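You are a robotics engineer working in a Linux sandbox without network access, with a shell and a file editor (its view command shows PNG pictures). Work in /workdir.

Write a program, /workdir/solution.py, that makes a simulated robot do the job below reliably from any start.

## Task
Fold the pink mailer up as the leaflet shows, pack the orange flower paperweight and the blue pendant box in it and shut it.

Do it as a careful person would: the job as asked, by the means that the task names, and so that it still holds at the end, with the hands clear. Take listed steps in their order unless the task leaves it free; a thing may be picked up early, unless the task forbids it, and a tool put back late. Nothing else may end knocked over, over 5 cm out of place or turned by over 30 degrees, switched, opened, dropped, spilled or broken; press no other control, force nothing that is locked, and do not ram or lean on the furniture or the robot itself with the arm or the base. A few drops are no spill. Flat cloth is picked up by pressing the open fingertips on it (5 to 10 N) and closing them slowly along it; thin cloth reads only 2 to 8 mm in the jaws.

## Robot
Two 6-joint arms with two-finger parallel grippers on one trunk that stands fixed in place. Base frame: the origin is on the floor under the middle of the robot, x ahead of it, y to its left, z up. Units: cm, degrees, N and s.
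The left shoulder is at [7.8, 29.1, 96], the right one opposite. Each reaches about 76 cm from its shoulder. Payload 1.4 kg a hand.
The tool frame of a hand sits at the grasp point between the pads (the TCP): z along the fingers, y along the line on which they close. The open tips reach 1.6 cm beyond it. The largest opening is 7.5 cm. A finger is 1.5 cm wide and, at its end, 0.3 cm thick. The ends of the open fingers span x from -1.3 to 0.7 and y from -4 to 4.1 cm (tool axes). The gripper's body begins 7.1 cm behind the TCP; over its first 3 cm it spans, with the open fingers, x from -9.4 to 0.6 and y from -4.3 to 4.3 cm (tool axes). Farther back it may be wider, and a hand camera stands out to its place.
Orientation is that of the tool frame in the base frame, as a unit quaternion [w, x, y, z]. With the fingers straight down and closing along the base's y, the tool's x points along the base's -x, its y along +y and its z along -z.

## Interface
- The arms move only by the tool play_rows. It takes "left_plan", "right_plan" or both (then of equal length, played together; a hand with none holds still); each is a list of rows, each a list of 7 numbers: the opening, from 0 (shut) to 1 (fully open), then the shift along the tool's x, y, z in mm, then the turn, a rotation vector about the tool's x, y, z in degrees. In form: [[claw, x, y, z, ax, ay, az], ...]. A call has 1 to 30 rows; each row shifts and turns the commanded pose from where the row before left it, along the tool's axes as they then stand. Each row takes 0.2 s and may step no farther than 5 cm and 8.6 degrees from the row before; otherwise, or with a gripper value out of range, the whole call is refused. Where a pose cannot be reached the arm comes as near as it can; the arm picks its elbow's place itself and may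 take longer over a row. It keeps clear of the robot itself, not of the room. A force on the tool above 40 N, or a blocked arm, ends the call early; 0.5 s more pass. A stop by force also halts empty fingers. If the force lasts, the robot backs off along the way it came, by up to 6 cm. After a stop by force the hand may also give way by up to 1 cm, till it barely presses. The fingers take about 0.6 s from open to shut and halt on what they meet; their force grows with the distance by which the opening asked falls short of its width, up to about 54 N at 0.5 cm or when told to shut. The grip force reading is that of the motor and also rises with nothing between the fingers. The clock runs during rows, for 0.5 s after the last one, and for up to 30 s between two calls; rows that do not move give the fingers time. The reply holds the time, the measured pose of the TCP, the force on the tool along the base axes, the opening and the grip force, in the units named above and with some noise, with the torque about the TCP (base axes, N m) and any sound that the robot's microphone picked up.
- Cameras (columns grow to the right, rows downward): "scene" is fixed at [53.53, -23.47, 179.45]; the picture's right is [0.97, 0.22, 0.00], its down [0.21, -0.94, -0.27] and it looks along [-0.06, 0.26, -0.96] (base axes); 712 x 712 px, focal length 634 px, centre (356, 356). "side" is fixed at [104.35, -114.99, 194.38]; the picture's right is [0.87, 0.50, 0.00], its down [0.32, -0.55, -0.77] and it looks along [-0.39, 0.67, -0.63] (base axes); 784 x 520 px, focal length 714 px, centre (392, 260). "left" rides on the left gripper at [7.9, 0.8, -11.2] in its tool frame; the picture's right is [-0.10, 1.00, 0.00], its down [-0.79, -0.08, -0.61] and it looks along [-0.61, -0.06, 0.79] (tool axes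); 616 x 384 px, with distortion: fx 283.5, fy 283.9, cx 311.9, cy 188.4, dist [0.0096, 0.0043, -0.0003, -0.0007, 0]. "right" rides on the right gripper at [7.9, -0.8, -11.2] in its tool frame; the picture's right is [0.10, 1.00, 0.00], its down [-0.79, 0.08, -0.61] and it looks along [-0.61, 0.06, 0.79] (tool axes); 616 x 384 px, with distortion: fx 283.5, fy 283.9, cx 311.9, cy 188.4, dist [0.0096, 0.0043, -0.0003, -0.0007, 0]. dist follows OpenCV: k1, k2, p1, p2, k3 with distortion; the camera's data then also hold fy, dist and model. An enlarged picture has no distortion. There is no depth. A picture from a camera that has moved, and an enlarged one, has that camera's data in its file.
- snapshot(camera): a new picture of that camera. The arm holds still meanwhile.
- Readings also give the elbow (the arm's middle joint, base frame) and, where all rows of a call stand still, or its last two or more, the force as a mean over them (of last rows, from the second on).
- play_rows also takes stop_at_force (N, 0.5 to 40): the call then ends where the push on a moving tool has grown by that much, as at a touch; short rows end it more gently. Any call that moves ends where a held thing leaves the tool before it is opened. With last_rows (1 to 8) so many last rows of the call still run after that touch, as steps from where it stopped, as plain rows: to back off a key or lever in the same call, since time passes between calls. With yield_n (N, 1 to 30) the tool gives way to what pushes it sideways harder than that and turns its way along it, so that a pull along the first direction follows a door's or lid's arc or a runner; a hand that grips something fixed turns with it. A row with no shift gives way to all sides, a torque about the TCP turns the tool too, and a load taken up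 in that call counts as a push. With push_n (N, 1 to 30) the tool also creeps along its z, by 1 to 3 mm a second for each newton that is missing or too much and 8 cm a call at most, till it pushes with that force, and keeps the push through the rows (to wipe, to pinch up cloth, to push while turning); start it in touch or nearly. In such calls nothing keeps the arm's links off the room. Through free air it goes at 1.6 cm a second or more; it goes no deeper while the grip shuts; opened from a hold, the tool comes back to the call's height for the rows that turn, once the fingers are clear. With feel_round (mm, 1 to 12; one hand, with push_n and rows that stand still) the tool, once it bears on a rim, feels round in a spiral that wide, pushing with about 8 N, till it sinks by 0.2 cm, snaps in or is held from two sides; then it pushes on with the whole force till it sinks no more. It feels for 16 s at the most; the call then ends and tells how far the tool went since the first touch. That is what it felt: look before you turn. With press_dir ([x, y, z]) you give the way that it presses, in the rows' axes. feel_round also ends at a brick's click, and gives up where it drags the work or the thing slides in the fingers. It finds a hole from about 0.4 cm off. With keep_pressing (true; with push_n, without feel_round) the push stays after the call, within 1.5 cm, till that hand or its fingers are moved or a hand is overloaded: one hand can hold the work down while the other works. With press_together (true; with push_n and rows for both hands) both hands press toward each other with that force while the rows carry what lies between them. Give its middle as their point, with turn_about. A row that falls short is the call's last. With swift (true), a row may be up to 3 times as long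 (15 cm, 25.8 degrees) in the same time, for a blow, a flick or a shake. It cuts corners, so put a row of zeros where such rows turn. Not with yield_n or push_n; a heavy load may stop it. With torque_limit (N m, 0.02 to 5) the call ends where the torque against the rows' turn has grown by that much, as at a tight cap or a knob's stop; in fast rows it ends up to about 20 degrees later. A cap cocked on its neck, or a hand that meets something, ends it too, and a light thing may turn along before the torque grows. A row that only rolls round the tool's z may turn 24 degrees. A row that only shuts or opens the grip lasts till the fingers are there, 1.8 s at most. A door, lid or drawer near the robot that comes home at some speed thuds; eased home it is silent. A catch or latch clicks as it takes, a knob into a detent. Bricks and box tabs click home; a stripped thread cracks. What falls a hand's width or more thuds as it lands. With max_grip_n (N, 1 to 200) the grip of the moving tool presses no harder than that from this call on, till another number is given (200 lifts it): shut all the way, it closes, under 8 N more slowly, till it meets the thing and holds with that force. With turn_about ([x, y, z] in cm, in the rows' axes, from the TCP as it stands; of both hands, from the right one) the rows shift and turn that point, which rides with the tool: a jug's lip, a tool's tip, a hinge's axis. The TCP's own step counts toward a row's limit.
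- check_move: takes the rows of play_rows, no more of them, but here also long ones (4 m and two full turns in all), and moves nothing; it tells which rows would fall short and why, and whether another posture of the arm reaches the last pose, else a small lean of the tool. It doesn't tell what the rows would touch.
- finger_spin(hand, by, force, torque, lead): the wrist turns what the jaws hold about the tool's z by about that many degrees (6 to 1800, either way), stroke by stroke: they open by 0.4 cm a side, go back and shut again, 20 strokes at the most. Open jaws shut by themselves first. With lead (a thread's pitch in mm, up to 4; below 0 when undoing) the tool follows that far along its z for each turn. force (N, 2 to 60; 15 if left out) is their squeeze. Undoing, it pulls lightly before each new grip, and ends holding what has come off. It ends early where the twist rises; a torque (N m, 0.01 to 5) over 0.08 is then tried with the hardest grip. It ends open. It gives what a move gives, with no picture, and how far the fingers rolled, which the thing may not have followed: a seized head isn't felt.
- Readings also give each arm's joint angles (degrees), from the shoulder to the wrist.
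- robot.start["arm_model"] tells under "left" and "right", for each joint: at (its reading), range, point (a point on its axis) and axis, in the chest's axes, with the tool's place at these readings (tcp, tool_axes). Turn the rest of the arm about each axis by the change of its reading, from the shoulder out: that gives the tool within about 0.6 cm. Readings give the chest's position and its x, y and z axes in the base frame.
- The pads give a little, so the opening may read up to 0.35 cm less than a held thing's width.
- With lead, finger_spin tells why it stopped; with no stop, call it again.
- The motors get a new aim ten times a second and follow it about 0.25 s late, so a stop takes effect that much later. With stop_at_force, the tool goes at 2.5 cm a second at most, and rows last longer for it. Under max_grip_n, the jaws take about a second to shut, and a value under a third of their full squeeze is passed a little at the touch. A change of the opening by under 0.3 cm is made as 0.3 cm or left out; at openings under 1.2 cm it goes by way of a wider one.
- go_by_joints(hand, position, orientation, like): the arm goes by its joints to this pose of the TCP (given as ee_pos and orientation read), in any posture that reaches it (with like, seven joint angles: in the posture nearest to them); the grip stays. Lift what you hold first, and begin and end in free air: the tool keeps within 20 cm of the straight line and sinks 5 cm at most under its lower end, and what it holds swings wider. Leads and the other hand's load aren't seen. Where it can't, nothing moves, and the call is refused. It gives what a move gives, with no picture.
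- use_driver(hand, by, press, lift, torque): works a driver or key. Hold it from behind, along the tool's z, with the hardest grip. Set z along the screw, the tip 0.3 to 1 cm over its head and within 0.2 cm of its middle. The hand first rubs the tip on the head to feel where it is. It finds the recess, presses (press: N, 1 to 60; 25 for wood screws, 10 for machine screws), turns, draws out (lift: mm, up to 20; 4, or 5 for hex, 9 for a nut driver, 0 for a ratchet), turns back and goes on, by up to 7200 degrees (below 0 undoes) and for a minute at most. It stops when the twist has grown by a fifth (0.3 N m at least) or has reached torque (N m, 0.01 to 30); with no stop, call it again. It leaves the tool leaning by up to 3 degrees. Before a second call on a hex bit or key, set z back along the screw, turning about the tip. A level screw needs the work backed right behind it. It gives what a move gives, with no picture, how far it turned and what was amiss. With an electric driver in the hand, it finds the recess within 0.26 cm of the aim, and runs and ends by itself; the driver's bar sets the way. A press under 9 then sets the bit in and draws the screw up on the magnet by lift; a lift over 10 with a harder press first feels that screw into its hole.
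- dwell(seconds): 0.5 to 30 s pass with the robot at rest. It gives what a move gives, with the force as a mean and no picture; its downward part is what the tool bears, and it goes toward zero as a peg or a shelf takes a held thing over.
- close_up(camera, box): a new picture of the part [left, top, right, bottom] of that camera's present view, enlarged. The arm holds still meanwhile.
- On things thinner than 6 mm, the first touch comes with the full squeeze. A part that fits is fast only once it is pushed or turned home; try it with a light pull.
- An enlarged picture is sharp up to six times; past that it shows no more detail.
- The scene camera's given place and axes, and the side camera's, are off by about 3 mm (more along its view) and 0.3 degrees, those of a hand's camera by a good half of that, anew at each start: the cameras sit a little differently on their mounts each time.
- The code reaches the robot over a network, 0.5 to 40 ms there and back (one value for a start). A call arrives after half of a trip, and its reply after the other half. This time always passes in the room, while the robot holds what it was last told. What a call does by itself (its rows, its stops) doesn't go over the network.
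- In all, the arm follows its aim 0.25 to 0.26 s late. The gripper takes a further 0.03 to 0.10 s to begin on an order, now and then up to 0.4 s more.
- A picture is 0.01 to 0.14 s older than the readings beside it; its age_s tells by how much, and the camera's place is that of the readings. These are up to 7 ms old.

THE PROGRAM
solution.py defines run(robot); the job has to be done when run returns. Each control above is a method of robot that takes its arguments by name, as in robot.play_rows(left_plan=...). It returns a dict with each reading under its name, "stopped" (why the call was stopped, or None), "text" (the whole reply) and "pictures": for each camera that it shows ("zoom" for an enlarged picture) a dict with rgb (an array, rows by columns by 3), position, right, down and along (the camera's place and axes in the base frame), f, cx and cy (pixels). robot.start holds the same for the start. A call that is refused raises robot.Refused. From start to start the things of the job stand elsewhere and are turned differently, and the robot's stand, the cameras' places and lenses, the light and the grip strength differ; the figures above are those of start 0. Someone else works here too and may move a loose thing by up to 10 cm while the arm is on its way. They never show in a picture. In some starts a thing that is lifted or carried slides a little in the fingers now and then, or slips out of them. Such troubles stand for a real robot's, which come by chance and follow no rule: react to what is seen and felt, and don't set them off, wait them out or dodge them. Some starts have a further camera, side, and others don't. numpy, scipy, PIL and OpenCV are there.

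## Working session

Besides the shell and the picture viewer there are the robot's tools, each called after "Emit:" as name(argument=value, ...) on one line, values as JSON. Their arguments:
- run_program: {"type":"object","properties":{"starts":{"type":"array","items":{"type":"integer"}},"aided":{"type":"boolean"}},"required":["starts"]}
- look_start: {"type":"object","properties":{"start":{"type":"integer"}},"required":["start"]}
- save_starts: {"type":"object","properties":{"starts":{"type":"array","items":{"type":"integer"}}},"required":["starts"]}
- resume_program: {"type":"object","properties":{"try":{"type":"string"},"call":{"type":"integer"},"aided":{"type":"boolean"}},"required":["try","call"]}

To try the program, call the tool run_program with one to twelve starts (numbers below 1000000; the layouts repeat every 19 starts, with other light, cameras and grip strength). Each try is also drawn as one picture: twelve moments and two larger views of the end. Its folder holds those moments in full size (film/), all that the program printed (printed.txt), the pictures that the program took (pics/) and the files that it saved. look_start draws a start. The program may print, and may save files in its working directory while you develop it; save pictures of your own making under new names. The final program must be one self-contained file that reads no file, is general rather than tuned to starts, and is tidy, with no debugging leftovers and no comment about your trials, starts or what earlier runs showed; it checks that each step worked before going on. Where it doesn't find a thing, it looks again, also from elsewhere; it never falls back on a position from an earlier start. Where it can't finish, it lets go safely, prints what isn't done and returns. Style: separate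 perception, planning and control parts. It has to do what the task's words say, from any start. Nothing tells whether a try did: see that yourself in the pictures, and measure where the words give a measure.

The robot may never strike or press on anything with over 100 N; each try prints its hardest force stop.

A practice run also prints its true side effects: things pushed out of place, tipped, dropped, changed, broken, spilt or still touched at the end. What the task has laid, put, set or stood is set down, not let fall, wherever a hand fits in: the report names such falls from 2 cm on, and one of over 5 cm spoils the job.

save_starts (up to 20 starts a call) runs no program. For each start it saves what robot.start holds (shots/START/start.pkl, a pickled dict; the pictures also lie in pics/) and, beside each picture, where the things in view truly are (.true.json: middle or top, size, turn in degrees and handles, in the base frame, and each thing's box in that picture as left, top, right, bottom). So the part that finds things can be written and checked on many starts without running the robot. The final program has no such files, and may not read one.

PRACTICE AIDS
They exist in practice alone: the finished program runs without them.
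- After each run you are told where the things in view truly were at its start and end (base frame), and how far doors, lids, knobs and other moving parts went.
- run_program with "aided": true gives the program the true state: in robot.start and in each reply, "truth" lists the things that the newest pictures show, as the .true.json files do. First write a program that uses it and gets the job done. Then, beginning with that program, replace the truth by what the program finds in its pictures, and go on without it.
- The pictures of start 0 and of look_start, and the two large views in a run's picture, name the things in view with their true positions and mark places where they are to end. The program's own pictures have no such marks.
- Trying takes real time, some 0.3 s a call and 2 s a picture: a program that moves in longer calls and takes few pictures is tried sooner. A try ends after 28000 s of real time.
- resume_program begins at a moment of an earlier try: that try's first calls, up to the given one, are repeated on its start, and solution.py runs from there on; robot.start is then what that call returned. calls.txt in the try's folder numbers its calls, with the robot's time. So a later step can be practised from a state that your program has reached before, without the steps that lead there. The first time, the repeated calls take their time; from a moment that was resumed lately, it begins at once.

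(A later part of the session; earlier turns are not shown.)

```bash
cd /workdir && cat src/e_steps.py
```

```text
# ============================================================================ planning: ways to touch and hold

FRONT, BACK, LID, TUCK = "front wall", "back wall", "lid", "tuck flap"
BOTH_FINGERS = np.r_[FINGER_BALLS, FINGER_BALLS * [1, -1, 1, 1]]


def angle_between(a, b):
    return np.degrees(np.arccos(np.clip((a * b).sum(-1), -1, 1)))


def beyond(x, limit, width):
    return (np.maximum(x - limit, 0) / width) ** 2


def rise(R, way):
    """The angle by which a hand, from its tips to its wrist, runs along a way."""
    return 90 - angle_between(-R[..., 2], way)


def whichever(R):
    return np.zeros(len(R))


def upright(width):
    return lambda R: (angle_between(-R[..., 2], Z) / width) ** 2


def with_jaws(closing, pointing):
    """Both attitudes in which the jaws close along one way and point along another."""
    return np.array([np.c_[np.cross(y, pointing), y, pointing] for y in (closing, -closing)])


def swung(attitudes, axis, angles):
    return (turn(axis, np.array(angles))[:, None] @ attitudes).reshape(-1, 3, 3)


PRESS_GAP, PINCH_GAP = 5.0, 3.4
LEVEL_JAWS = swung(swung(FINGERS_DOWN, Y, range(-56, 57, 8)), Z, range(0, 360, 15))


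def on_face(point, normal, gap=0.0):
    return lambda R: point + normal * (gap + tip_reach(R, normal))[..., None]


def outward(panel):
    """+1 for a panel of the right side, -1 for one of the left."""
    return 1 if panel.startswith("right") else -1


def side_flap(side):
    return side + " outer wall", side + " wall top", side + " inner wall"


def pushing(mailer, panel, u, v, also=()):
    """The station at which shut fingertips push on a panel's outer face."""
    origin, axes = mailer.frames()[panel]
    point, normal, sides = mailer.on(panel, u, v), -axes[:, 2], PANEL_SIDES[panel]

    def stand_off(R):
        local = (point + BOTH_FINGERS[:, :3] @ transpose(R) - origin) @ axes
        beside = np.maximum((local[..., :2] @ sides[:, :2].T + sides[:, 2]).max(-1), 0)
        bulge = BOTH_FINGERS[:, 3] ** 2 - beside**2
        return np.maximum(tip_reach(R, normal), np.where(bulge > 0, np.sqrt(np.abs(bulge)) + local[..., 2], -9).max(-1))

    def liking(R):
        return ((stand_off(R) - tip_reach(R, normal)) / 0.9) ** 2 + beyond(-rise(R, normal), -8, 25) + upright(55)(R)

    place = lambda R: point + normal * (CARD / 2 + stand_off(R))[..., None]
    return Station(place, liking, mailer=mailer, touching=(panel, *also))


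def round_the_edge(first, panel):
    """Stations that lead from beyond a panel's free edge to behind it."""
    axes = first.mailer.frames()[panel][1]
    behind, past = -1.1 * axes[:, 2], 2.5 * axes @ PANELS[panel][2]
    station = lambda shift, back, touching: Station(
        lambda R: first.place(R) + shift - back * R[..., 2], first.liking, mailer=first.mailer, touching=touching, steady=20, attitudes=first.attitudes)
    return [station(behind + past, 3, ()), station(behind + past, 0, ()), station(behind, 0, (panel,))]


def under_the_edge(mailer, panel, spots, liking, attitudes=None):
    """Stations that slide shut fingertips under a raised edge, clear of the table, on which they would jam."""
    return [Station(on_face(mailer.at(u, v), Z, height), liking, touching=(panel,), steady=20, attitudes=attitudes)
            for (u, v), height in zip(spots, (2.5, 0.5, 0.5))]


class Hold:
    """A way for the helping hand to keep the mailer in place: it presses with a force, or pinches."""

    def __init__(self, stations, attitudes=None, press=3.0, pinch=0.0, thickness=CARD):
        self.stations, self.attitudes, self.press, self.pinch, self.thickness = stations, attitudes, press, pinch, thickness


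def pressing_base(mailer, spots, states, front=-HALF_DEPTH):
    """The holds that press on the base, behind a line, with both tips of the open jaws, so that it can't turn either."""
    holds = []
    for u, v in spots:
        fits = lambda R, v=v: beyond(np.abs(R[..., 1] @ mailer.way(0, PRESS_GAP / 2)), v - front, 0.15)
        above = Station(on_face(mailer.at(u, v, 2.5), Z, CARD), lambda R, fits=fits: upright(38)(R) + fits(R), PRESS_GAP, touching=("base",))
        down = [Station(on_face(mailer.at(u, v), Z, CARD), upright(38 * len(states)), PRESS_GAP, state, ("base",), steady=30) for state in states]
        holds.append(Hold([above, *down], mailer.axes @ LEVEL_JAWS, press=19))
    return holds


def pinching(mailer, panel, spots, states, press=3.0):
    normal, pointing = mailer.facing(panel), -mailer.frames()[panel][1] @ PANELS[panel][2]
    attitudes = swung(with_jaws(normal, pointing), normal, range(-60, 61, 10))
    holds, touching = [], (panel,)
    for spot in spots:
        point = mailer.on(panel, *spot)
        stations = [Station(point - 4.5 * pointing, upright(30), PINCH_GAP, mailer),
                    Station(point, whichever, PINCH_GAP, mailer, touching, steady=30)]
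        stations += [Station(point, whichever, CARD, state, touching, steady=30) for state in states]
        holds.append(Hold(stations, attitudes, press, pinch=25))
    return holds


def holding_blank(mailer, s, states):
    """The holds that keep the blank down from its right (+1) or left side, once the front wall stands."""
    return pressing_base(mailer, [(s * u, 0) for u in (1, 4)], states) + pinching(mailer, FRONT, [(s * u, -8.2) for u in (3, 5.5, -3)], states, 9)


def pinching_side(mailer, side, states):
    """The holds that pinch a finished side wall from above."""
    across, touching, holds = mailer.way(1, 0), (*side_flap(side), side + " front ear", side + " back ear"), []
    attitudes = swung(with_jaws(across, -Z), across, range(-30, 61, 5))
    for v in (-1.5, 1):
        point = mailer.at(outward(side) * 8.45, v, 3.2)
        stations = [Station(point + 4.5 * Z, upright(40), PINCH_GAP + 0.5, mailer),
                    Station(point, whichever, PINCH_GAP + 0.5, mailer, touching, steady=30)]
        stations += [Station(point, whichever, 1, state, touching, steady=30) for state in states]
        holds.append(Hold(stations, attitudes, press=8, pinch=15, thickness=1))
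    return holds


class Plan:
    """The poses of the working hand for one step, and of the helping hand if there is one."""

    def __init__(self, cost, hand, poses, hold=None, hold_poses=None):
        self.cost, self.hand, self.poses, self.hold, self.hold_poses = cost, hand, poses, hold, hold_poses


RESTING = {hand: arm_balls(hand, REST, 0) for hand in SIDE}


def plan_alone(scene, hand, stations, attitudes=None):
    cost, poses, _ = Course(scene, hand, stations, attitudes).best(RESTING[OTHER[hand]], REST)
    return Plan(cost, hand, poses)


def plan_with_help(scene, hand, stations, holds, attitudes=None):
    work = Course(scene, hand, stations, attitudes)
    cost, poses, free = work.best()
    plans = [Plan(cost + 300, hand, poses)]
    push = max((station.strain[:3] * [1, 1, 0] for station in stations), key=np.linalg.norm)
    for rank, hold in enumerate(holds):
        if cost + rank + 3 < min(cheapest(plans).cost, RISKY):
            *first, last = hold.stations
            pressing = [last.straining(force - hold.press * Z * (not last.load.any())) for force in (0 * push, -push)]
            helper = Course(scene, OTHER[hand], first + pressing, hold.attitudes)
            balls = helper.best(free[::max(1, len(free) // 4)], REST)[2]
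            work_cost, poses, balls = work.best(balls[-2:], REST)
            hold_cost, hold_poses, _ = helper.best(balls, REST)
            plans.append(Plan(work_cost + hold_cost + rank, hand, poses, hold, hold_poses[:-1]))
    return cheapest(plans)


def cheapest(plans):
    return min(plans, key=lambda plan: plan.cost)


# ============================================================================ planning: the steps

SPRING_BACK = 0.6  # the share of a fold that stays
STRADDLE_GAP, STRADDLE_PRESS = 7.4, 25
PROPPED = 85  # the back wall's angle at which its ear fits under a side wall's top, and its wing is clear of it
CREASED, ROLLED = (52, 55, 36), (90, 80, 100)  # the folds of a side flap
TABLE_FRICTION = 0.3
FREE_EDGES = {FRONT: [(3, -10.37), (-3, -10.37)], "inner wall": [(19.88, -2.4), (19.88, 2.4)], "back ear": [(13.22, 7.3)]}


def plan_lift_edge(scene, panel, roll):
    """One fingertip stands behind a flat panel's crease, the other at its edge; the hand then rolls over the first."""
    mailer = scene.mailer
    out = mailer.axes @ PANELS[panel][2]
    along = np.cross(out, Z)
    attitudes = swung(with_jaws(out, -Z), out, range(-30, 31, 6))
    plans = []
    for u, v in FREE_EDGES[panel.replace("left ", "").replace("right ", "")]:
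        foot = mailer.at(u * PANELS[panel][2][0] or u, v, CARD) - out * (STRADDLE_GAP - 0.8)

        def place(height, foot=foot):
            return lambda R: foot + R[..., 1] * np.sign(R[..., 1] @ out)[..., None] * STRADDLE_GAP / 2 + Z * (height + 0.55 * np.abs(R[..., 2, :1]))

        stations = [Station(place(height), lambda R: (R[..., 2, 0] / 0.3) ** 2, STRADDLE_GAP, touching=tuple(PANELS), steady=60, turned=turn(along, angle))
                    for height, angle in ((2.5, -2.5), (0, -2.5), (0, roll / 2), (0, roll), (3, roll))]
        down = -STRADDLE_PRESS * Z
        stations[1:4] = [station.straining(np.r_[down, share * np.cross(-out * STRADDLE_GAP / 2, down)]) for station, share in zip(stations[1:4], (0.5, 0.9, 0.8))]
        for hand in SIDE:
            plans.append(plan_alone(scene, hand, stations, attitudes))
            plans[-1].foot, plans[-1].along, plans[-1].roll = foot, along, roll
    return cheapest(plans)


def fold_angles(start, top, step):
    return np.linspace(start, top, int(np.ceil((top - start) / step)) + 1)


def as_sweep(plan, mailer, panel, angles, force):
    """Marks a plan as one whose last poses push a panel through these angles, with about that force."""
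    plan.panel, plan.angles, plan.force = panel, angles, force
    plan.ways = [mailer.folded({panel: angle}).facing(panel) for angle in angles]
    return plan


def plan_front_wall(scene, top):
    mailer = scene.mailer
    out, start = mailer.way(0, -1), mailer.folds[FRONT]
    angles = np.r_[fold_angles(start + 10, 125, 23), fold_angles(125, top, 12)[1:]]
    low = lambda R: beyond(-rise(R, out), -38, 5) + upright(60)(R) + (R[..., 0] @ out / 0.4) ** 2
    plans = []
    for hand, s in SIDE.items():
        u, stations = -2.7 * s, []
        for angle in angles:
            state = mailer.folded({FRONT: angle})
            normal = -state.facing(FRONT)
            way, least = (out, 14) if angle < 100 else (normal, 12)
            liking = low if angle < 35 else lambda R, way=way, least=least: beyond(-rise(R, way), -least, 8) + upright(50)(R)
            seen = state.folded({FRONT: angle + 25}) if angle < 100 else state
            spot = state.on(FRONT, u, -np.interp(angle, [30, 60, 115, 145], [9.3, 8.8, 8.8, 9.2]))
            station = Station(on_face(spot, normal, CARD / 2), liking, mailer=seen, touching=(FRONT,))
            stations.append(station.straining(-normal * np.interp(angle, [130, 150], [7.5, 14])))
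        entry = under_the_edge(mailer, FRONT, [(u, -12.5), (u, -11.8), (u, -9.4)], low)
        if start > 40:
            entry = round_the_edge(pushing(mailer, FRONT, u, -9.3), FRONT)
        holds = pressing_base(mailer, [(s * a, 2.8) for a in (-0.5, 1.5, 3.5)], [mailer, mailer.folded({FRONT: top})], front=0.9)
        plans.append(plan_with_help(scene, hand, entry + stations, holds))
    return as_sweep(cheapest(plans), mailer, FRONT, angles, 4.5)


def about_back_crease(mailer, angle):
    return turn(mailer.way(1, 0), angle - mailer.folds[BACK])


def ear_stroke(mailer, ear, top):
    """Stations at which the open jaws slide onto an ear that is a little raised, and turn the back wall up by it."""
    s, slant = outward(ear), 48
    held, wall = mailer.folded({ear: slant}), mailer.frames()[BACK][1]
    gap = np.clip((4.73 * sin(min(mailer.folds[ear], slant)) + 0.8) / cos(slant), 2.6, 4.5)
    depth = (0.2 + gap / 2 * cos(slant)) / sin(slant)
    grip = lambda state: state.on(ear, s * (EAR_U + depth), 7.4)
    normal, touching, out = held.facing(ear), (ear, BACK), wall @ [s, 0, 0]
    attitudes = swung(with_jaws(normal, -held.frames()[ear][1] @ [s, 0, 0]), normal, range(-50, 51, 5))
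    stations = [Station(grip(held) + shift, whichever, gap, state, touching, steady=steady, attitudes=attitudes)
                for shift, state, steady in ((4.3 * out + 2.5 * wall[:, 2], mailer, 0), (3.9 * out, mailer, 50), (0, held, 50))]
    for angle in fold_angles(mailer.folds[BACK], top, 16)[1:]:
        state = held.folded({BACK: angle})
        stations.append(Station(grip(state), upright(120), CARD, state, touching, NO_LOAD, 50, about_back_crease(mailer, angle), attitudes))
    return stations


def plan_back_wall(scene, ear, top=88):
    """The wrist needs two strokes for it; the base is held all the while, since it would tip up between them."""
    states = [scene.mailer] + [scene.mailer.folded({BACK: 21, ear: 26})] * int(scene.mailer.folds[BACK] < 14)
    strokes = [ear_stroke(state, ear, angle) for state, angle in zip(states, (52, top)[-len(states):])]
    stations = sum(strokes, [])
    holds = holding_blank(scene.mailer, -outward(ear), [station.mailer for station in stations[::3] + stations[-1:]])
    plan = plan_with_help(scene, ear.split()[0], stations, holds)
    plan.strokes = list(zip(states, (plan.poses[:len(strokes[0])], plan.poses[len(strokes[0]):])))
    plan.cost += 3 * (88 - top)
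    return cheapest([plan, plan_back_wall(scene, ear, top - 8)]) if plan.cost > FAIR and plan.hold and top == 88 else plan


def plan_ear(scene, ear, top):
    mailer, s, is_front = scene.mailer, outward(ear), "front" in ear
    if is_front:  # the ear would jam on the base if its wall tipped inward
        mailer = mailer.folded({FRONT: 86})
        holds = pinching(mailer, FRONT, [(-s * u, -8.2) for u in (3, 5.5)], [mailer])
    else:
        holds = holding_blank(mailer, -s, [mailer])
    angles = np.r_[mailer.folds[ear], fold_angles(mailer.folds[ear] + 10, top, 27)]
    wall = mailer.folds[PANELS[ear][0]]
    first = np.clip((1.1 + 1.9 * cos(wall)) / max(sin(wall), 0.1), 2.4, 4)  # keeps the fingertips off the table
    heights = np.interp(angles, [0, 60, 150], [first, 2.4, 1.6])
    stations = [pushing(mailer.folded({ear: angle}), ear, s * min(13 - 0.4 * height, 12), (-1 if is_front else 1) * (HALF_DEPTH + height))
                for angle, height in zip(angles, heights)]
    strained = [station.straining(3.5 * station.mailer.facing(ear)) for station in stations[1:]]
    plan = plan_with_help(scene, ear.split()[0], round_the_edge(stations[0], ear) + strained, holds)
    return as_sweep(plan, mailer, ear, angles[1:], 1)


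def propping(mailer, ear, states):
    """The hold that pinches a folded back ear and turns the back wall upright by it."""
    mailer, s, start = mailer.folded({ear: 90}), outward(ear), mailer.folds[BACK]
    grip = lambda angle: mailer.folded({BACK: angle}).on(ear, s * 11.1, 7.6)
    touching, across = (ear, ear.replace("back", "front")), mailer.way(1, 0)
    stations = [Station(lambda R: grip(start) - 4.5 * R[..., 2], whichever, 3, mailer, touching), Station(grip(start), whichever, 3, mailer, touching, steady=50)]
    steps = [(angle, force, mailer.folded({BACK: angle})) for angle, force in zip(np.linspace(start, PROPPED, 4)[1:], (6, 11, 13))]
    for angle, force, state in steps + [(PROPPED, 13, state) for state in states]:
        stations.append(Station(grip(angle), whichever, CARD, state, touching, -force * Z, 50, about_back_crease(mailer, angle)))
    return Hold(stations, swung(with_jaws(across, -Z), across, range(-20, 31, 4)), press=2, pinch=28)


def crease_top_stations(mailer, side):
    """Shut fingers raise a side flap from under its edge, and end lying across the top of its outer wall."""
    s, (outer, top, inner), v = outward(side), side_flap(side), -1
    out = mailer.way(s, 0)
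    touching = (outer, top, inner, side + " front ear", side + " back ear")
    leaning = lambda lean: swung(swung(with_jaws(out, -Z), np.cross(Z, out), [lean]), Z, range(-36, 37, 6))
    liking = lambda R: (R[..., 0] @ out / 0.4) ** 2
    station = lambda place, lean, state: Station(place, liking, 0, state, touching, steady=3, attitudes=leaning(lean))
    stations = [station(mailer.at(s * u, v, height), 42, mailer) for u, height in ((21.3, 2.7), (21, 0.7), (18.6, 0.7))]
    for folds, reach, lean in (((12, 8, 36), 2.8, 45), ((32, 8, 38), 2.7, 55), ((55, 8, 36), 2.6, 65), ((78, 7, 33), 2.6, 75), ((90, 10, 45), 2.4, 80), ((90, 12, 58), 2.2, 83)):
        state = mailer.folded(dict(zip((outer, top, inner), folds)))
        stations.append(station(on_face(state.on(inner, s * (INNER_U + reach), v), -state.facing(inner), CARD / 2), lean, state))
    stations.append(station(mailer.at(s * 7.1, v, 6.6), 83, mailer.folded({outer: 90, top: 17, inner: 75})).straining(-28 * Z - 9 * out))
    stations.append(station(mailer.at(s * 6.8, v, 5.9), 80, mailer.folded({outer: 90, top: 90, inner: 40})).straining(-26 * Z - 3 * out))
    return stations


def roll_stations(mailer, side):
    """Open jaws take a creased side flap between them, stand its outer wall up and swing its inner wall down."""
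    s, (outer, top, inner) = outward(side), side_flap(side)
    out = mailer.way(s, 0)
    touching = (outer, top, inner, side + " front ear", side + " back ear")
    forward_leans = swung(with_jaws(out, -Z), mailer.way(1, 0), range(0, 45, 3))
    inward = lambda tilt: Z * sin(tilt) - out * cos(tilt)

    def station(place, tilt, gap, state, load):
        attitudes = swung(forward_leans, np.cross(Z, out), [tilt])
        return Station(place, lambda R: (R[..., 2, 0] / 0.9) ** 2, gap, state, touching, load, 3, attitudes=attitudes)

    stations, start = [], mailer.folds[outer]
    for angle, reach, spare, force in ((start, 7.5, 0.9, 0), (start, 3.8, 0.8, 0), (start / 2 + 45, 3.8, 0, 2), (90, 3.7, 0, 3.5)):
        state = mailer.folded({outer: angle})
        outer_tip = state.on(outer, s * (WALL_U + reach), 0, -CARD / 2 - spare)
        stations.append(station(outer_tip + inward(38) * FULL_GAP / 2, 38, FULL_GAP, state, force * state.facing(outer)))
    for swing, reach, tilt in ((88, 3.8, 32), (115, 3.7, 20), (135, 3.6, 10), (150, 3.5, 4), (163, 3.4, 0)):
        state = mailer.folded({outer: 90, top: 0.55 * swing, inner: 0.45 * swing})
        inner_tip = state.on(inner, s * (INNER_U + reach), 0, -CARD)
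        gap = (WALL_U + CARD / 2 - (inner_tip - mailer.origin) @ out) / cos(tilt)
        stations.append(station(inner_tip - inward(tilt) * gap / 2, tilt, gap, state, -3 * out - 1.5 * Z))
    return stations + [station(mailer.at(s * 8.4, 0, 2.4), -5, 1.5, mailer.folded({outer: 90, top: 80, inner: 100}), -1.5 * out)]


def plan_side(scene, side):
    """Creases a side flap's top unless that is done, and rolls the flap in."""
    outer, top, inner = side_flap(side)
    s, mailer = outward(side), scene.mailer
    standing = mailer.folded({BACK: PROPPED + 2})
    first = crease_top_stations(standing, side) if mailer.folds[top] < 30 else []
    second = roll_stations(standing.folded(dict(zip(side_flap(side), CREASED))) if first else standing, side)
    second[0].steady = 0
    states = [station.mailer for station in second[3:8:2]]
    if mailer.folds[OTHER[side] + " outer wall"] < 80:
        holds = [propping(mailer, OTHER[side] + " back ear", states)]
    else:
        holds = pinching_side(mailer, OTHER[side], states)
    plan = plan_with_help(scene, side, first + second, holds)
    plan.creasing, plan.rolling, last = plan.poses[:len(first)], plan.poses[len(first):-1], plan.poses[-1]
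    plan.rocking = [Pose(last.tip - mailer.way(s * shift, 0), turn(mailer.way(0, s), tilt) @ last.R, 0, last.load) for shift, tilt in ((0, 7), (0.4, -7))]
    return plan


def holding_tray(mailer, hand, states):
    """The holds by which a hand keeps the finished tray in place."""
    s = outward(hand)
    return pinching(mailer, FRONT, [(s * u, -8.2) for u in (3, -3, 5.5)], states) + pinching_side(mailer, hand, states)


def plan_turn(scene, hand, panel, spot, leans, top):
    """The jaws pinch a standing flap and turn it about its crease."""
    mailer = scene.mailer
    axes = mailer.frames()[panel][1]
    attitudes = swung(with_jaws(axes[:, 2], -axes @ PANELS[panel][2]), axes[:, 2], leans)
    point, touching = mailer.on(panel, *spot), (panel,)
    stations = [Station(lambda R: point - 4.5 * R[..., 2], whichever, 3.5, touching=touching), Station(point, whichever, 3.5, touching=touching, steady=50)]
    angles = fold_angles(mailer.folds[panel], top, 19)[1:]
    for state in [mailer.folded({panel: angle}) for angle in angles]:
        stations.append(Station(state.on(panel, *spot), upright(150), CARD, state, touching, steady=50, turned=state.frames()[panel][1] @ axes.T))
    plan = plan_with_help(scene, hand, stations, holding_tray(mailer, OTHER[hand], [stations[-1].mailer]), attitudes)
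    plan.panel, plan.angles = panel, angles
    return plan


def plan_turn_wing(scene, wing, top):
    s = outward(wing)
    return plan_turn(scene, wing.split()[0], wing, (s * (WING_U + 2.7), 16.3), s * np.arange(45, 81, 5), top)


def plan_turn_tuck_flap(scene, top):
    return cheapest(plan_turn(scene, hand, TUCK, (outward(hand) * 4.5, TUCK_V + 2.3), -outward(hand) * np.arange(0, 91, 10), top) for hand in SIDE)


def astride_lid(mailer, flap, stroke):
    """Stations at which one finger is behind the lid and the other before it, on a flap.

    The stroke lists (u, v, the lid's fold, the flap's fold, the fingers' room before and behind the lid, their push).
    """
    stations = []
    for u, v, lid, fold, ahead, behind, push in stroke:
        state, turned = mailer.folded({LID: lid, flap: fold}), turn(mailer.way(1, 0), lid - mailer.folds[LID])
        stations.append(Station(state.on(LID, u, v, (ahead - behind) / 2), upright(70), ahead + behind, state, (flap, LID, TUCK), push, 50, turned))
    return stations


def along_lid(mailer, leans):
    axes = mailer.frames()[LID][1]
    return swung(with_jaws(axes[:, 2], -axes[:, 1]), axes[:, 2], leans)


def plan_squeeze_wing(scene, wing):
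    """The jaws wipe a half folded wing toward the lid and shut on both."""
    mailer, s, hand = scene.mailer, outward(wing), wing.split()[0]
    inward, start = mailer.way(-s, 0), mailer.folds[wing]
    stations = astride_lid(mailer, wing, [(s * u, v, mailer.folds[LID], fold, ahead, behind, force * inward) for u, v, fold, ahead, behind, force in (
        (13.5, 18.5, start, 2.4, 1.6, 0), (12.2, 16.3, start, 2.4, 1.6, 0), (8.4, 16.3, 90, 2.4, 1.1, 3), (6.6, 16.3, 122, 2.6, 0.6, 3.5),
        (5.1, 16.3, 135, 2.7, 0.4, 3), (5.1, 16.3, 150, 2.1, 0.15, 1), (5.1, 16.3, 90, 5.2, 2.3, 0), (11, 22, 90, 5.2, 2.3, 0))])
    attitudes = along_lid(mailer, s * np.arange(-55, -14, 5))
    leading = np.maximum(-attitudes[..., 2] @ inward, -(attitudes[..., 2] * cos(40) + attitudes[..., 0] * sin(40)) @ inward)
    plan = plan_with_help(scene, hand, stations, holding_tray(mailer, OTHER[hand], [stations[3].mailer]), attitudes[leading < 0.1])
    plan.shut, plan.held = 5, 5
    return plan


def plan_squeeze_tuck_flap(scene, tipped=62):
    """The jaws wipe the half folded tuck flap toward the lid, shut on both, and tip the lid forward."""
    mailer = scene.mailer
    lid, rest = mailer.folds[LID], max(0.6 * tipped, mailer.folds[LID])
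    along = -mailer.frames()[LID][1][:, 1]
    stroke = [(0, TUCK_V + above, lid, fold, ahead, behind, force * along) for above, fold, ahead, behind, force in (
        (5, mailer.folds[TUCK], 2.3, 3.2, 0), (1.8, 62, 2.4, 3.1, 2), (0.1, 92, 2.9, 2.6, 5), (-1.5, 118, 2.9, 2, 5),
        (-2.6, 130, 2.9, 0.6, 5), (-3.0, 134, 3.2, 0.3, 3), (-3.0, 134, 3.2, 0.2, 2))]
    stroke += [(0, TUCK_V - 3.0, angle, 134, 3.2, 0.2, -3 * Z) for angle in np.linspace(lid, tipped, 5)[1:]]
    stroke += [(0, TUCK_V + above, rest, fold, ahead, behind, NO_LOAD) for above, fold, ahead, behind in (
        (-3.0, 134, 3.2, 0.2), (-3.0, 90, 5.4, 1.1), (2, 84, 5.4, 1.1))]
    plan = cheapest(plan_alone(scene, hand, astride_lid(mailer, TUCK, stroke), along_lid(mailer, range(-35, 36, 5))) for hand in SIDE)
    plan.shut, plan.held = 6, 10
    return plan


def plan_shut(scene):
    """One fingertip presses the lid down while the other keeps the tuck flap in, till that is behind the front wall."""
    mailer, across = scene.mailer, scene.mailer.way(1, 0)
    start, stations = mailer.folds[LID], []
    for angle, lean, gap, above, force in ((start, 0, 7.4, 5, 0), (start, 0, 7.4, 0, 0), (56, 0, 7.4, 0, 2), (56, 0, 5.5, 0, 2), (58, 4, 4.3, 0, 2.5), (59, 8, 3.3, 0, 2.5), (72, 21, 3.3, 0, 3),
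                                           (78, 5, 4.5, 0, 3), (90, -3, 4.7, 0, 5), (90, -3, 4.7, 4, 0)):
        state, turned = mailer.folded({LID: max(angle, start)}), turn(across, lean)
        place = state.on(LID, 0, TUCK_V - 3.7, -CARD / 2) + turned @ mailer.way(0, -gap / 2) + above * Z
        stations.append(Station(place, upright(70), gap, state, (LID, TUCK, FRONT), -force * Z, 50, turned))
    stations[-2] = stations[-2].straining(-13 * Z)
    attitudes = swung(with_jaws(mailer.way(0, 1), -Z), mailer.way(0, 1), range(-24, 25, 6))
    return cheapest(plan_alone(scene, hand, stations, attitudes) for hand in SIDE)
```

```bash
cd /workdir && cat src/d_ctrl.py src/dev2.py src/dev4.py; cat b4.sh
```

```text
# ============================================================================ control


class Arm:
    """Turns aims into rows, making up for the joints' offsets, friction and give."""

    def __init__(self, hand, reading):
        self.hand, self.misreading = hand, Misreading(hand)
        self.rub = np.zeros(6)  # where each joint is in its dead band, from -1 to 1
        self.adrift = True  # whether its command is known only roughly
        self.read(reading)
        self.restart(self.gap)

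    def read(self, reading):
        R = Rotation.from_quat(np.roll(reading[self.hand + "_orientation"], -1)).as_matrix()
        self.read_pose = reading[self.hand + "_ee_pos"] + R @ TIP, R
        self.read_joints = inverse(self.hand, *self.read_pose)[0]
        self.gap = reading[self.hand + "_finger_gap"]
        self.grip = reading[self.hand + "_gripper_force"]
        self.force = np.array(reading[self.hand + "_ft_force"])

    def restart(self, gap):
        """The command has become the measured pose."""
        self.command, self.aim = self.read_pose, Pose(*self.pose, gap)

    def learn(self, misreading):
        aim = self.misreading.reading(self.aim.tip, self.aim.R)
        self.misreading, self.aim = misreading, Pose(*misreading.true_pose(aim), self.aim.gap)

    @property
    def joints(self):
        return self.read_joints - JOINT_PLAY * self.rub

    @property
    def pose(self):
        return self.misreading.true_pose(self.joints)

    @property
    def tip(self):
        return self.pose[0]

    @property
    def aim_joints(self):
        return inverse(self.hand, self.aim.tip, self.aim.R)[0]

    @property
    def at_rest(self):
        return np.abs(self.aim_joints - REST).max() < 1

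    def balls(self):
        return arm_balls(self.hand, self.aim_joints, self.aim.gap)

    def rows_to_joints(self, q, gap):
        tip, R = forward(self.hand, q)
        rows = []
        while True:
            now, axes = self.command
            shift = axes.T @ ((tip - R @ TIP) - (now - axes @ TIP))
            twist = rot_log(axes.T @ R)
            share = 1 / max(np.linalg.norm(shift) / 4.95, np.linalg.norm(twist) / 8.5, 1)
            turned = axes @ rot_exp(twist * share)
            self.command = now - axes @ TIP + axes @ shift * share + turned @ TIP, turned
            rows.append([float(x) for x in (np.clip(gap / FULL_GAP, 0, 1), *shift * share * 10, *twist * share)])
            if share == 1:
                return rows

    def take_back(self, rows):
        """Rows that were made ready haven't been played."""
        tip, R = self.command
        centre = tip - R @ TIP
        for row in rows[::-1]:
            R = R @ rot_exp(row[4:]).T
            centre = centre - R @ row[1:4] / 10
        self.command, self.aim = (centre + R @ TIP, R), Pose(*self.pose, self.aim.gap)

    def deflection(self, pose):
        """The joints' readings at a pose, and by how much its load bends the joints."""
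        q = self.misreading.reading(pose.tip, pose.R)
        return q, give(self.hand, q, pose.load)

    def compliance(self):
        """The fingertips' give, in cm for a newton."""
        J = np.degrees(jacobian(self.hand, self.aim_joints)[:3])
        return J @ (J / JOINT_STIFFNESS).T / 100

    def rows_to(self, pose):
        (q, bend), (q_before, bend_before) = self.deflection(pose), self.deflection(self.aim)
        self.rub = np.clip(self.rub + (q - q_before + 0.3 * (bend - bend_before)) / 0.12, -1, 1)
        self.aim = pose
        return self.rows_to_joints(q + (JOINT_FRICTION + JOINT_PLAY) * self.rub + bend, pose.gap)

    def rows_along(self, poses, step=3.0, swing=6.0):
        rows = []
        for pose in poses:
            a = self.aim
            twist = rot_log(a.R.T @ pose.R)
            count = max(np.linalg.norm(pose.tip - a.tip) / step, np.linalg.norm(twist) / swing, np.linalg.norm((pose.load - a.load)[:3]) / 4, 1)
            for t in np.linspace(0, 1, int(np.ceil(count - 1e-6)) + 1)[1:]:
                rows += self.rows_to(a.toward(pose, t))
        return rows

    def rows_through(self, postures, gap):
        rows = []
        for q in postures:
            start = self.aim_joints
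            tips, R = forward(self.hand, np.linspace(start, q, 9))
            travel = np.linalg.norm(np.diff(tips, axis=0), axis=1).max() / 4.2
            swing = np.linalg.norm(rot_log(transpose(R[:-1]) @ R[1:]), axis=1).max() / 7.6
            for between in np.linspace(start, q, int(8 * max(travel, swing)) + 2)[1:]:
                rows += self.rows_to(Pose(*forward(self.hand, between), gap))
        return rows

    def rows_to_trim(self):
        """A nudge that takes each joint the last bit through its friction."""
        error = self.misreading.reading(self.aim.tip, self.aim.R) - self.joints
        command, way = inverse(self.hand, *self.command)[0], np.sign(error)
        held = np.maximum((command - self.read_joints) * way, 0.7 * JOINT_FRICTION)
        off = np.abs(error) > [0.08, 0.1, 0.1, 0.2, 0.2, 0.5]
        self.rub = np.where(off, way, self.rub)
        return self.rows_to_joints(np.where(off, self.read_joints + error + way * held, command), self.aim.gap)


class Body:
    """Both arms, and the calls that move them."""

    def __init__(self, robot):
        self.robot, self.heard = robot, ""
        self.arms = {hand: Arm(hand, robot.start) for hand in SIDE}

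    def note(self, reading):
        self.heard += "".join(line for line in reading["text"].splitlines() if line.startswith("heard"))
        for arm in self.arms.values():
            if arm.hand + "_ee_pos" in reading:
                arm.read(reading)
        return reading

    def play(self, plans, **options):
        """Plays rows; tells whether they ran to their end, or were stopped because something left the jaws."""
        count = max(map(len, plans.values()))
        plans = {hand: rows + [[rows[-1][0], 0, 0, 0, 0, 0, 0]] * (count - len(rows)) for hand, rows in plans.items()}
        for first in range(0, count, 30):
            try:
                reply = self.note(self.robot.play_rows(**{hand + "_plan": rows[first:first + 30] for hand, rows in plans.items()}, **options))
            except self.robot.Refused as refusal:
                for hand, rows in plans.items():
                    self.arms[hand].take_back(rows[first:])
                raise Stuck(str(refusal))
            if reply["stopped"]:
                for arm in self.arms.values():
                    arm.restart(arm.aim.gap)
                    arm.adrift = True
                if "left the tool" in reply["text"]:
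                    return False
                raise Stuck("an arm was stopped by what it met")
            if short := dict(re.findall(r"(left|right) hand out of reach\D*(\d+)", reply["text"])):
                for hand, rows in plans.items():
                    self.arms[hand].take_back(rows[first + min(map(int, short.values())) - (hand in short):])
                    self.arms[hand].adrift |= hand in short
                raise Stuck("an arm fell short")
        return True

    def send_afresh(self, hand):
        """Sends an arm in free air to its aim outright, when it isn't known just where rows have left its command."""
        arm = self.arms[hand]
        tip, R = forward(hand, arm.misreading.reading(arm.aim.tip, arm.aim.R))
        self.note(self.robot.go_by_joints(hand=hand, position=list(tip - R @ TIP), orientation=list(np.roll(Rotation.from_matrix(R).as_quat(), 1))))
        arm.command, arm.adrift = (tip, R), False

    def move(self, hand, poses, step=3.0, swing=6.0, **options):
        return self.play({hand: self.arms[hand].rows_along(poses, step, swing)}, **options)

    def set_jaws(self, hand, gap, force=200):
        """Opens or shuts the jaws with the arm still, and waits till they are there or hold something."""
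        arm = self.arms[hand]
        arm.aim = arm.aim.but(gap=gap)
        for _ in range(3):
            self.play({hand: [[gap / FULL_GAP, 0, 0, 0, 0, 0, 0]] * 3}, max_grip_n=force)
            if abs(arm.gap - gap) < 0.2 or arm.grip > min(force / 2, 20):
                return

    def trim(self, hand, tolerance=0.12, tries=2):
        arm = self.arms[hand]
        for _ in range(tries):
            if np.linalg.norm(arm.tip - arm.aim.tip) > tolerance:
                self.play({hand: arm.rows_to_trim()})

    def move_both(self, routes, step):
        """Leads both hands through their poses, in step with each other."""
        plans = {hand: [] for hand in routes}
        for poses in zip(*routes.values()):
            legs = {hand: (self.arms[hand].aim, pose) for hand, pose in zip(routes, poses)}
            count = max(max(np.linalg.norm(b.tip - a.tip) / step, np.linalg.norm(rot_log(a.R.T @ b.R)) / 5, np.linalg.norm(b.load - a.load) / 3) for a, b in legs.values())
            for share in np.linspace(0, 1, int(count) + 2)[1:]:
                for hand, (a, b) in legs.items():
                    plans[hand] += self.arms[hand].rows_to(a.toward(b, share))
        return self.play(plans)

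    def travel(self, scene, hand, pose, cargo=None):
        """Takes a hand through free air to a pose; the jaws change their opening where there is most room for that."""
        arm = self.arms[hand]
        goal = inverse(hand, pose.tip, pose.R)[0]
        gap = arm.aim.gap if np.abs(goal - REST).max() < 1 else pose.gap
        width = arm.gap if cargo is not None else gap if arm.at_rest else max(gap, arm.gap)
        way = plan_transit(scene, hand, arm.aim_joints, goal, width, self.arms[OTHER[hand]].balls(), cargo)
        if not self.play({hand: arm.rows_through(way, gap) + arm.rows_to(pose) + arm.rows_to(pose)}):
            raise Stuck(f"something left the {hand} hand on its way")

    def wait(self, seconds):
        self.note(self.robot.dwell(seconds=seconds))

import base64, zlib, pickle, sys, io
np.set_printoptions(precision=2,suppress=True,linewidth=200)
class Counted:
    def __init__(s,robot,n=0,T=None): s.robot=robot; s.n=n; s.start=robot.start; s.Refused=robot.Refused; s.T=T or {}; s.take(robot.start); s.t=0; s.kw={}
    def take(s,r):
        for t in r.get('truth',[]): s.T[t['name'].replace('pink mailer ','')]=t
        s.t=r.get('time_s',0)
    def __getattr__(s,name):
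        def call(**kw):
            s.n+=1; s.kw={k:(len(v) if k.endswith('plan') else v) for k,v in kw.items()}; r=getattr(s.robot,name)(**kw); s.take(r)
            if name in('play_rows','dwell','go_by_joints'):
                ex=[l[:200] for l in r['text'].split('\n') if not l.startswith(('left_','right_','chest','time_s','left joints','right joints','stops so far'))]
                if ex: print('TEXT',s.n,ex)
            return r
        return call
class Pk(pickle.Pickler):
    def persistent_id(s,o): return 'robot' if isinstance(o,Counted) else None
    def reducer_override(s,o):
        if isinstance(o,np.ndarray) and o.size>30000: return np.zeros,(o.shape,o.dtype)
        if type(o).__name__ in globals() and type(o) is globals()[type(o).__name__] and hasattr(o,'__dict__') and type(o).__module__==Pk.__module__: return getattr,(Ref(type(o).__name__),'obj'),o.__dict__
        return NotImplemented
class Ref:
    def __init__(s,n): s.n=n
def _dump(o):
    class P(Pk):
        def persistent_id(s,o): return 'robot' if isinstance(o,Counted) else ('new',o.n) if isinstance(o,Ref) else None
    f=io.BytesIO(); P(f).dump(o); return f.getvalue()
def _load(data,robot):
    class H: pass
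    class U(pickle.Unpickler):
        def persistent_load(s,k):
            if k=='robot': return robot
            h=H(); h.obj=object.__new__(globals()[k[1]]); return h
    return U(io.BytesIO(data)).load()
def mark(job,name):
    r=job.body.robot; job.body.reading=None
    open(f'mark_{name}.pkl','wb').write(zlib.compress(pickle.dumps((r.n,r.T,_dump(job))))); print('MARK',name,'call',r.n,'t',r.t)
def restore(robot):
    n,T,d=pickle.loads(zlib.decompress(base64.b64decode(STATE))); return _load(d,Counted(robot,n,T))
def true_mailer(r):
    m=r.T['pink mailer']; return Mailer(m['centre'],m['yaw'],{k:t['now'] for k,t in r.T.items() if 'now' in t})
SHORT=lambda k:''.join(w[0].upper() for w in k.split())
def short(f): return ' '.join(f'{SHORT(k)}={v:.0f}' for k,v in f.items() if abs(v)>.9)

import time as _time
def mark(job,name):
    r=job.hands.robot
    open(f'mark_{r.n}.pkl','wb').write(zlib.compress(pickle.dumps((r.n,r.T,_dump(job))))); print('MARK',r.n,name,'stage',job.at,'t',r.t,'real %.0f'%(_time.time()-T0))
T0=_time.time()
class Enough(Exception): pass
class DevJob(Job):
    def look(s,doubtful=()):
        t0=_time.process_time(); s.guess=(s.mailer,list(doubtful)); Job.look(s,doubtful); m=s.mailer; T=s.hands.robot.T
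        print('LOOK',m.place,short(m.folds),'cpu %.1f'%(_time.process_time()-t0))
        if 'pink mailer' in T:
            t=true_mailer(s.hands.robot); print('TRUE',t.place,short(t.folds),'| err',m.place-t.place,short({k:m.folds[k]-v for k,v in t.folds.items() if abs(m.folds[k]-v)>3}))
        mark(s,'')
        s.looks=getattr(s,'looks',0)+1
        if s.looks>=LOOKS: raise Enough
    def get_ready(s):
        Job.get_ready(s)
        if TOUCH: touch_test(s)
    def make_room(s,planner,fav,e=False):
        p=Job.make_room(s,planner,fav,e); print('  plan',p.hand,round(p.cost)); return p
    def move_mailer(s,goal): print('  move to',goal); Job.move_mailer(s,goal)
    def attempt(s,step,e=False): print('STEP',step.name,'call',s.hands.robot.n); Job.attempt(s,step,e)
def spy(cls,name,show):
    f=getattr(cls,name) if not isinstance(cls,dict) else cls[name]
    def g(*a,**k):
        t=_time.process_time(); r=f(*a,**k); print('  ',name,show(a,r),'cpu %.1f'%(_time.process_time()-t)); return r
    cls.__setitem__(name,g) if isinstance(cls,dict) else setattr(cls,name,g)
spy(Eyes,'calibrate',lambda a,r:np.round(np.median(r),2))
spy(globals(),'plan_move',lambda a,r:(r.end,r.hand,round(r.cost,1),[(p[1].tip-a[0].mailer.origin)@a[0].mailer.axes for p in(r.poses,r.hold_poses) if p]))
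#lambda a,r:(a[1][-1],round(r.cost,1),[(p[1].tip-a[0].mailer.origin)@a[0].mailer.axes for p in(r.poses,r.hold_poses) if p]))
#lambda a,r:(a[1][-1],r.hand,round(r.cost,1)))
spy(globals(),'find_place',lambda a,r:r)
def _inp(self,mailer):
    view=self.view_of(mailer); seen=fit_place(view,mailer); print('   in_place',seen.place-mailer.place,'%.2f %d'%agreement(view,seen)); self.view_of=lambda m:view
    r=_inp0(self,mailer); del self.view_of; return r
_inp0=Eyes.in_place; Eyes.in_place=_inp
QUIET=True; TRACE=(); TOUCH=False
_note=Body.note
def _logged(s,reading):
    _note(s,reading); r=s.robot; n,kw=r.n,r.kw
    if not hasattr(r,'T'): return reading
    f=sys._getframe(1); chain=[]; m=None
    while f:
        chain.append(f.f_code.co_name)
        if isinstance(f.f_locals.get('self'),Job) and f.f_locals['self'].scene: m=f.f_locals['self'].mailer
        f=f.f_back
    chain=[c for c in chain[::-1] if hasattr(Hands,c) and c not in('play','move')]
    true=None
    if set(chain)&set(TRACE) and 'travel' not in chain:
        s.eyes.as_given(TRACE_CAM,m.at(0,4,3),20 if TRACE_CAM=='scene' else 0) if TRACE_CAM in s.eyes.lenses else r.close_up(camera='side',box=side_box(r,m))
        if 'pink mailer' in r.T: t=true_mailer(r); true=(t.place,t.folds,r.T['pink mailer'].get('tilt'))
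    rec=dict(n=n,t=r.t,kw=kw,chain=chain,place=m and m.place,true=true,text=[l[:160] for l in reading['text'].split('\n') if not l.startswith(('left_','right_','chest','time_s','left joints','right joints','stops so far'))],
        arms={h:dict(tip=a.tip,R=a.pose[1],aim=a.aim.tip,aimR=a.aim.R,load=a.aim.load,agap=a.aim.gap,gap=a.gap,grip=a.grip,force=a.force,q=a.read_joints) for h,a in s.arms.items()})
    with open('log.pkl','ab') as out: pickle.dump(rec,out)
    return reading
Body.note=_logged
TRACE_CAM='scene'
def side_box(r,m):
    p=SIDE_CAM; d=m.at(0,3,3)-p['position']; z=d@p['along']; u=np.array([p['cx']+p['f']*(d@p['right'])/z,p['cy']+p['f']*(d@p['down'])/z]); k=20*p['f']/z
    return [int(x) for x in (*(u-k),*(u+k))]
LOOKS,UNTIL,FROM=999,99,None
def prepare(job): pass
def run(robot):
    global SIDE_CAM; SIDE_CAM=robot.start.get('pictures',{}).get('side')
    if STATE: job=restore(robot); job.looks=0
    else: job=DevJob(Counted(robot)); job.at=0
    if FROM is not None: job.at=FROM
    if SIDE_CAM is None: SIDE_CAM=getattr(job,'side_cam',None)
    if SIDE_CAM: job.side_cam={k:v for k,v in SIDE_CAM.items() if k!='rgb'}
    try:
        prepare(job)
        for k,(name,stage) in enumerate(job.stages()):
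            if job.at<=k<=UNTIL: job.at=k; print('STAGE',name); stage()
    except Stuck as e: print('STUCK',e); job.hands.release(job.scene)
    except Enough: pass
    if not STATE and QUIET: print('\n'*40)
def touch_test(job):
    H=job.hands; m=job.mailer
    for hand in SIDE:
        for lean in (0,35):
            p=m.at(0,8,CARD); lk=lambda R:((angle_between(-R[...,2],Z)-lean)/6)**2
            plan=plan_alone(job.scene,hand,[Station(on_face(p,Z,2.5),lk,touching=tuple(PANELS)),Station(on_face(p,Z),lk,touching=tuple(PANELS),steady=50)])
            if plan.cost>FAIR: continue
            H.travel(job.scene,hand,plan.poses[0]); a=H.arms[hand]; low=plan.poses[1]; H.move(hand,[low.but(.5*Z)]*2,step=.8); H.trim(hand); z=[]
            for f in (3,6): H.move(hand,[low.but(load=-f*Z)]*3,step=.4); z.append(a.tip[2]-low.tip[2])
            print('TOUCH',hand,angle_between(-low.R[:,2],Z).round(),np.array(z),(a.tip-low.tip)[:2]); H.move(hand,[low,plan.poses[0]])
        H.rest(job.scene)
#!/bin/bash
# b4.sh 'python lines' [run call]   dev build of the whole job
cd /workdir
( cat src/{a_geom,b_model,b_sight,b_things,b_eyes,c_plan,e_steps,e_move,e_order,d_ctrl,f_skills,g_job}.py
if [ "$1" != final ]; then cat src/dev2.py src/dev4.py; echo "$1"
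if [ -n "$2" ]; then echo "STATE='$(base64 -w0 runs/$2/mark_$3.pkl)'"; grep "MARK $3 " runs/$2/printed.txt >&2; else echo STATE=None; fi; fi ) > solution.py
python3 -c "import ast;ast.parse(open('solution.py').read())"; python3 -m pyflakes solution.py 2>/dev/null | head
```

```bash
cd /workdir && cat tools/log.py | head -30; python3 tools/brief.py 089_start39 700 | cut -c1-230; python3 tools/log.py 089_start39 776 815 | cut -c1-260
```

```text
"""log.py RUN a b [hand]: the calls a..b of a run"""
import sys,pickle,numpy as np
def records(run):
    out=[]
    with open(f'/workdir/runs/{run}/log.pkl','rb') as f:
        try:
            while True: out.append(pickle.load(f))
        except EOFError: return out
F=lambda v,d=1:','.join(f'{x:.{d}f}' for x in v)
def show(run,a,b,hands=None):
    S=lambda k:''.join(w[0].upper() for w in k.split())
    for r in records(run):
        if not a<=r['n']<=b: continue
        p=r['place']; c,s=np.cos(np.radians(p[2])),np.sin(np.radians(p[2])); A=np.array([[c,-s,0],[s,c,0],[0,0,1]]); o=np.r_[p[:2],74]
        line=f"{r['n']} {'>'.join(r['chain'][-2:])}"
        if 'travel' not in r['chain']:
            for h,x in r['arms'].items():
                if (h+'_plan' in r['kw'] and not hands) or (hands and h[0] in hands):
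                    line+=f" |{h[0].upper()} {F((x['tip']-o)@A)} lag {F((x['aim']-x['tip'])@A)} ld {F(x['load'][:3]@A,0)} f {F(-x['force']@A,0)} g {x['gap']:.2f}/{x['grip']:.0f}"
        if r['true']: line+=' || '+F(np.r_[(np.r_[r['true'][0][:2],74]-o)@A,0][:2])+f",{r['true'][0][2]-p[2]:.0f} t{r['true'][2] or 0:.0f} "+' '.join(f'{S(k)}={v:.0f}' for k,v in r['true'][1].items() if abs(v-last.get(k,0))>1.5 and not last.update({k:v}))
        print(line,*r['text'])
last={}
if __name__=='__main__': show(sys.argv[1],int(sys.argv[2]),int(sys.argv[3]),*sys.argv[4:])
[r15] => 43.6,8.9,-89 RLW=64 ERR [-0.72, 0.04, 0.14] RFE+15 RWT-29 LFE-8 #720
right lid wing @720 [r16] => 43.4,8.9,-89 RLW=93 ERR [-0.64, 0.08, -0.18] RFE+15 RWT-29 #741
bend the tuck flap @741 mv [ 44 12 -80] (shift2.9) => 44.9,11.7,-80  ERR [-0.65, 0.08, -0.45] RFE+15 RWT-29 #753
[r19] => 45.0,12.0,-81 TF=45 ERR [-0.74, 0.0, -0.53] RFE+15 RWT-29 #776
tuck flap @776 [l4] <782 ['stopped in row 16 (left hand): the held thing left the tool; the commanded pose is now the measured one'> => 42.0,12.6,-87 L=7 TF=69 ERR [-0.62, 0.1, 0.28] RFE+15 RWT-29 #792
tuck flap @792 [l2] <798 ['stopped in row 24 (left hand): the held thing left the tool; the commanded pose is now the measured one'> => 44.3,12.1,-90 L=40 TF=79 ERR [-0.69, 0.09, -0.31] RFE+15 RWT-29 #806
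shut the lid @806 [l0] => 44.9,12.0,-90 L=53 TF=59 ERR [-0.6, 0.08, 0.04] RFE+14 RWT-29 #828
shut the lid @828 [l0] => 45.3,12.0,-90  ERR [-0.66, 0.08, -0.15] RFE+14 RWT-29 #850
shut the lid @850 mv [ 42 9 -80] (shift211.8) [l0] => 45.7,11.9,-90  ERR [-0.67, 0.09, 0.13] RFE+14 RWT-29 #872
shut the lid @872 [l0] => 45.8,11.9,-90  ERR [-0.6, 0.08, 0.4] RFE+14 RWT-29 #893
shut the lid @893 mv [ 42 9 -80] (shift211.7) [l0] => 46.1,11.9,-89  ERR [-0.63, 0.07, -0.54] RFE+14 RWT-28 #914
shut the lid @914 [l0] => 46.2,11.9,-89  ERR [-0.67, 0.06, -0.47] RFE+14 RWT-28 #935
 !!STUCK failed to shut the lid
777 approach>travel
779 squeeze_flap>trim |L 0.3,6.0,20.8 lag -0.3,0.1,-0.4 ld 0,0,0 f -1,-1,-2 g 5.49/0
780 squeeze_flap>trim |L 0.2,6.1,20.5 lag -0.2,0.0,-0.1 ld 0,0,0 f -1,-2,-4 g 5.49/0
781 squeeze_flap>work |L -0.3,2.4,12.4 lag 0.3,1.5,0.1 ld -0,-0,-3 f -1,-7,-4 g 3.48/1
782 squeeze_flap>work |L -0.4,-0.1,10.8 lag 0.4,-1.6,-3.4 ld 0,0,-3 f 0,0,-1 g 3.42/3 stopped in row 16 (left hand): the held thing left the tool; the commanded pose is now the measured one
783 squeeze_flap>wait
784 squeeze_flap>work |L 0.1,-3.9,13.8 lag -0.1,0.0,-0.1 ld 0,0,0 f -3,-4,1 g 6.54/0
785 rest>send_afresh
786 rest>travel
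787 rest>send_afresh
793 approach>travel
795 squeeze_flap>trim |L 0.2,3.3,20.1 lag -0.2,0.2,0.3 ld 0,0,0 f 1,3,4 g 5.49/0
796 squeeze_flap>trim |L -0.1,3.4,20.2 lag 0.1,0.1,0.2 ld 0,0,0 f 0,1,3 g 5.49/0
797 squeeze_flap>work |L -0.4,1.8,11.5 lag 0.4,0.9,0.7 ld -0,0,-3 f -3,-7,-3 g 3.45/1
798 squeeze_flap>work |L -0.5,-2.3,6.5 lag 0.5,0.5,0.7 ld 0,0,-3 f -0,0,-2 g 3.39/1 stopped in row 24 (left hand): the held thing left the tool; the commanded pose is now the measured one
799 squeeze_flap>wait
800 squeeze_flap>work |L 0.2,-4.1,13.4 lag -0.2,0.1,0.1 ld 0,0,0 f 1,-0,4 g 6.48/0
801 rest>send_afresh
802 rest>travel
803 rest>send_afresh
807 approach>travel
809 shut_lid>trim |L 0.3,-2.6,15.2 lag -0.3,0.0,0.1 ld 0,0,0 f 3,7,2 g 7.47/0
810 shut_lid>trim |L -0.1,-2.5,15.2 lag 0.1,-0.1,0.1 ld 0,0,0 f 0,1,3 g 7.47/0
811 shut_lid |L -0.2,-2.7,10.4 lag 0.2,0.1,-0.1 ld 0,0,0 f 0,0,-4 g 7.47/0
812 shut_lid |L -0.2,-3.8,8.7 lag 0.2,0.0,0.3 ld 0,0,-2 f -4,-7,-1 g 7.50/0
813 shut_lid |L -0.3,-3.5,8.9 lag 0.3,0.6,0.2 ld 0,0,-2 f 2,8,-0 g 5.49/0
814 shut_lid |L -0.3,-3.6,8.2 lag 0.3,1.3,0.5 ld 0,0,-2 f -4,-4,-2 g 4.29/0
815 shut_lid |L -0.3,-3.4,8.0 lag 0.3,1.5,0.6 ld 0,0,-2 f -3,-5,-2 g 3.33/2
```

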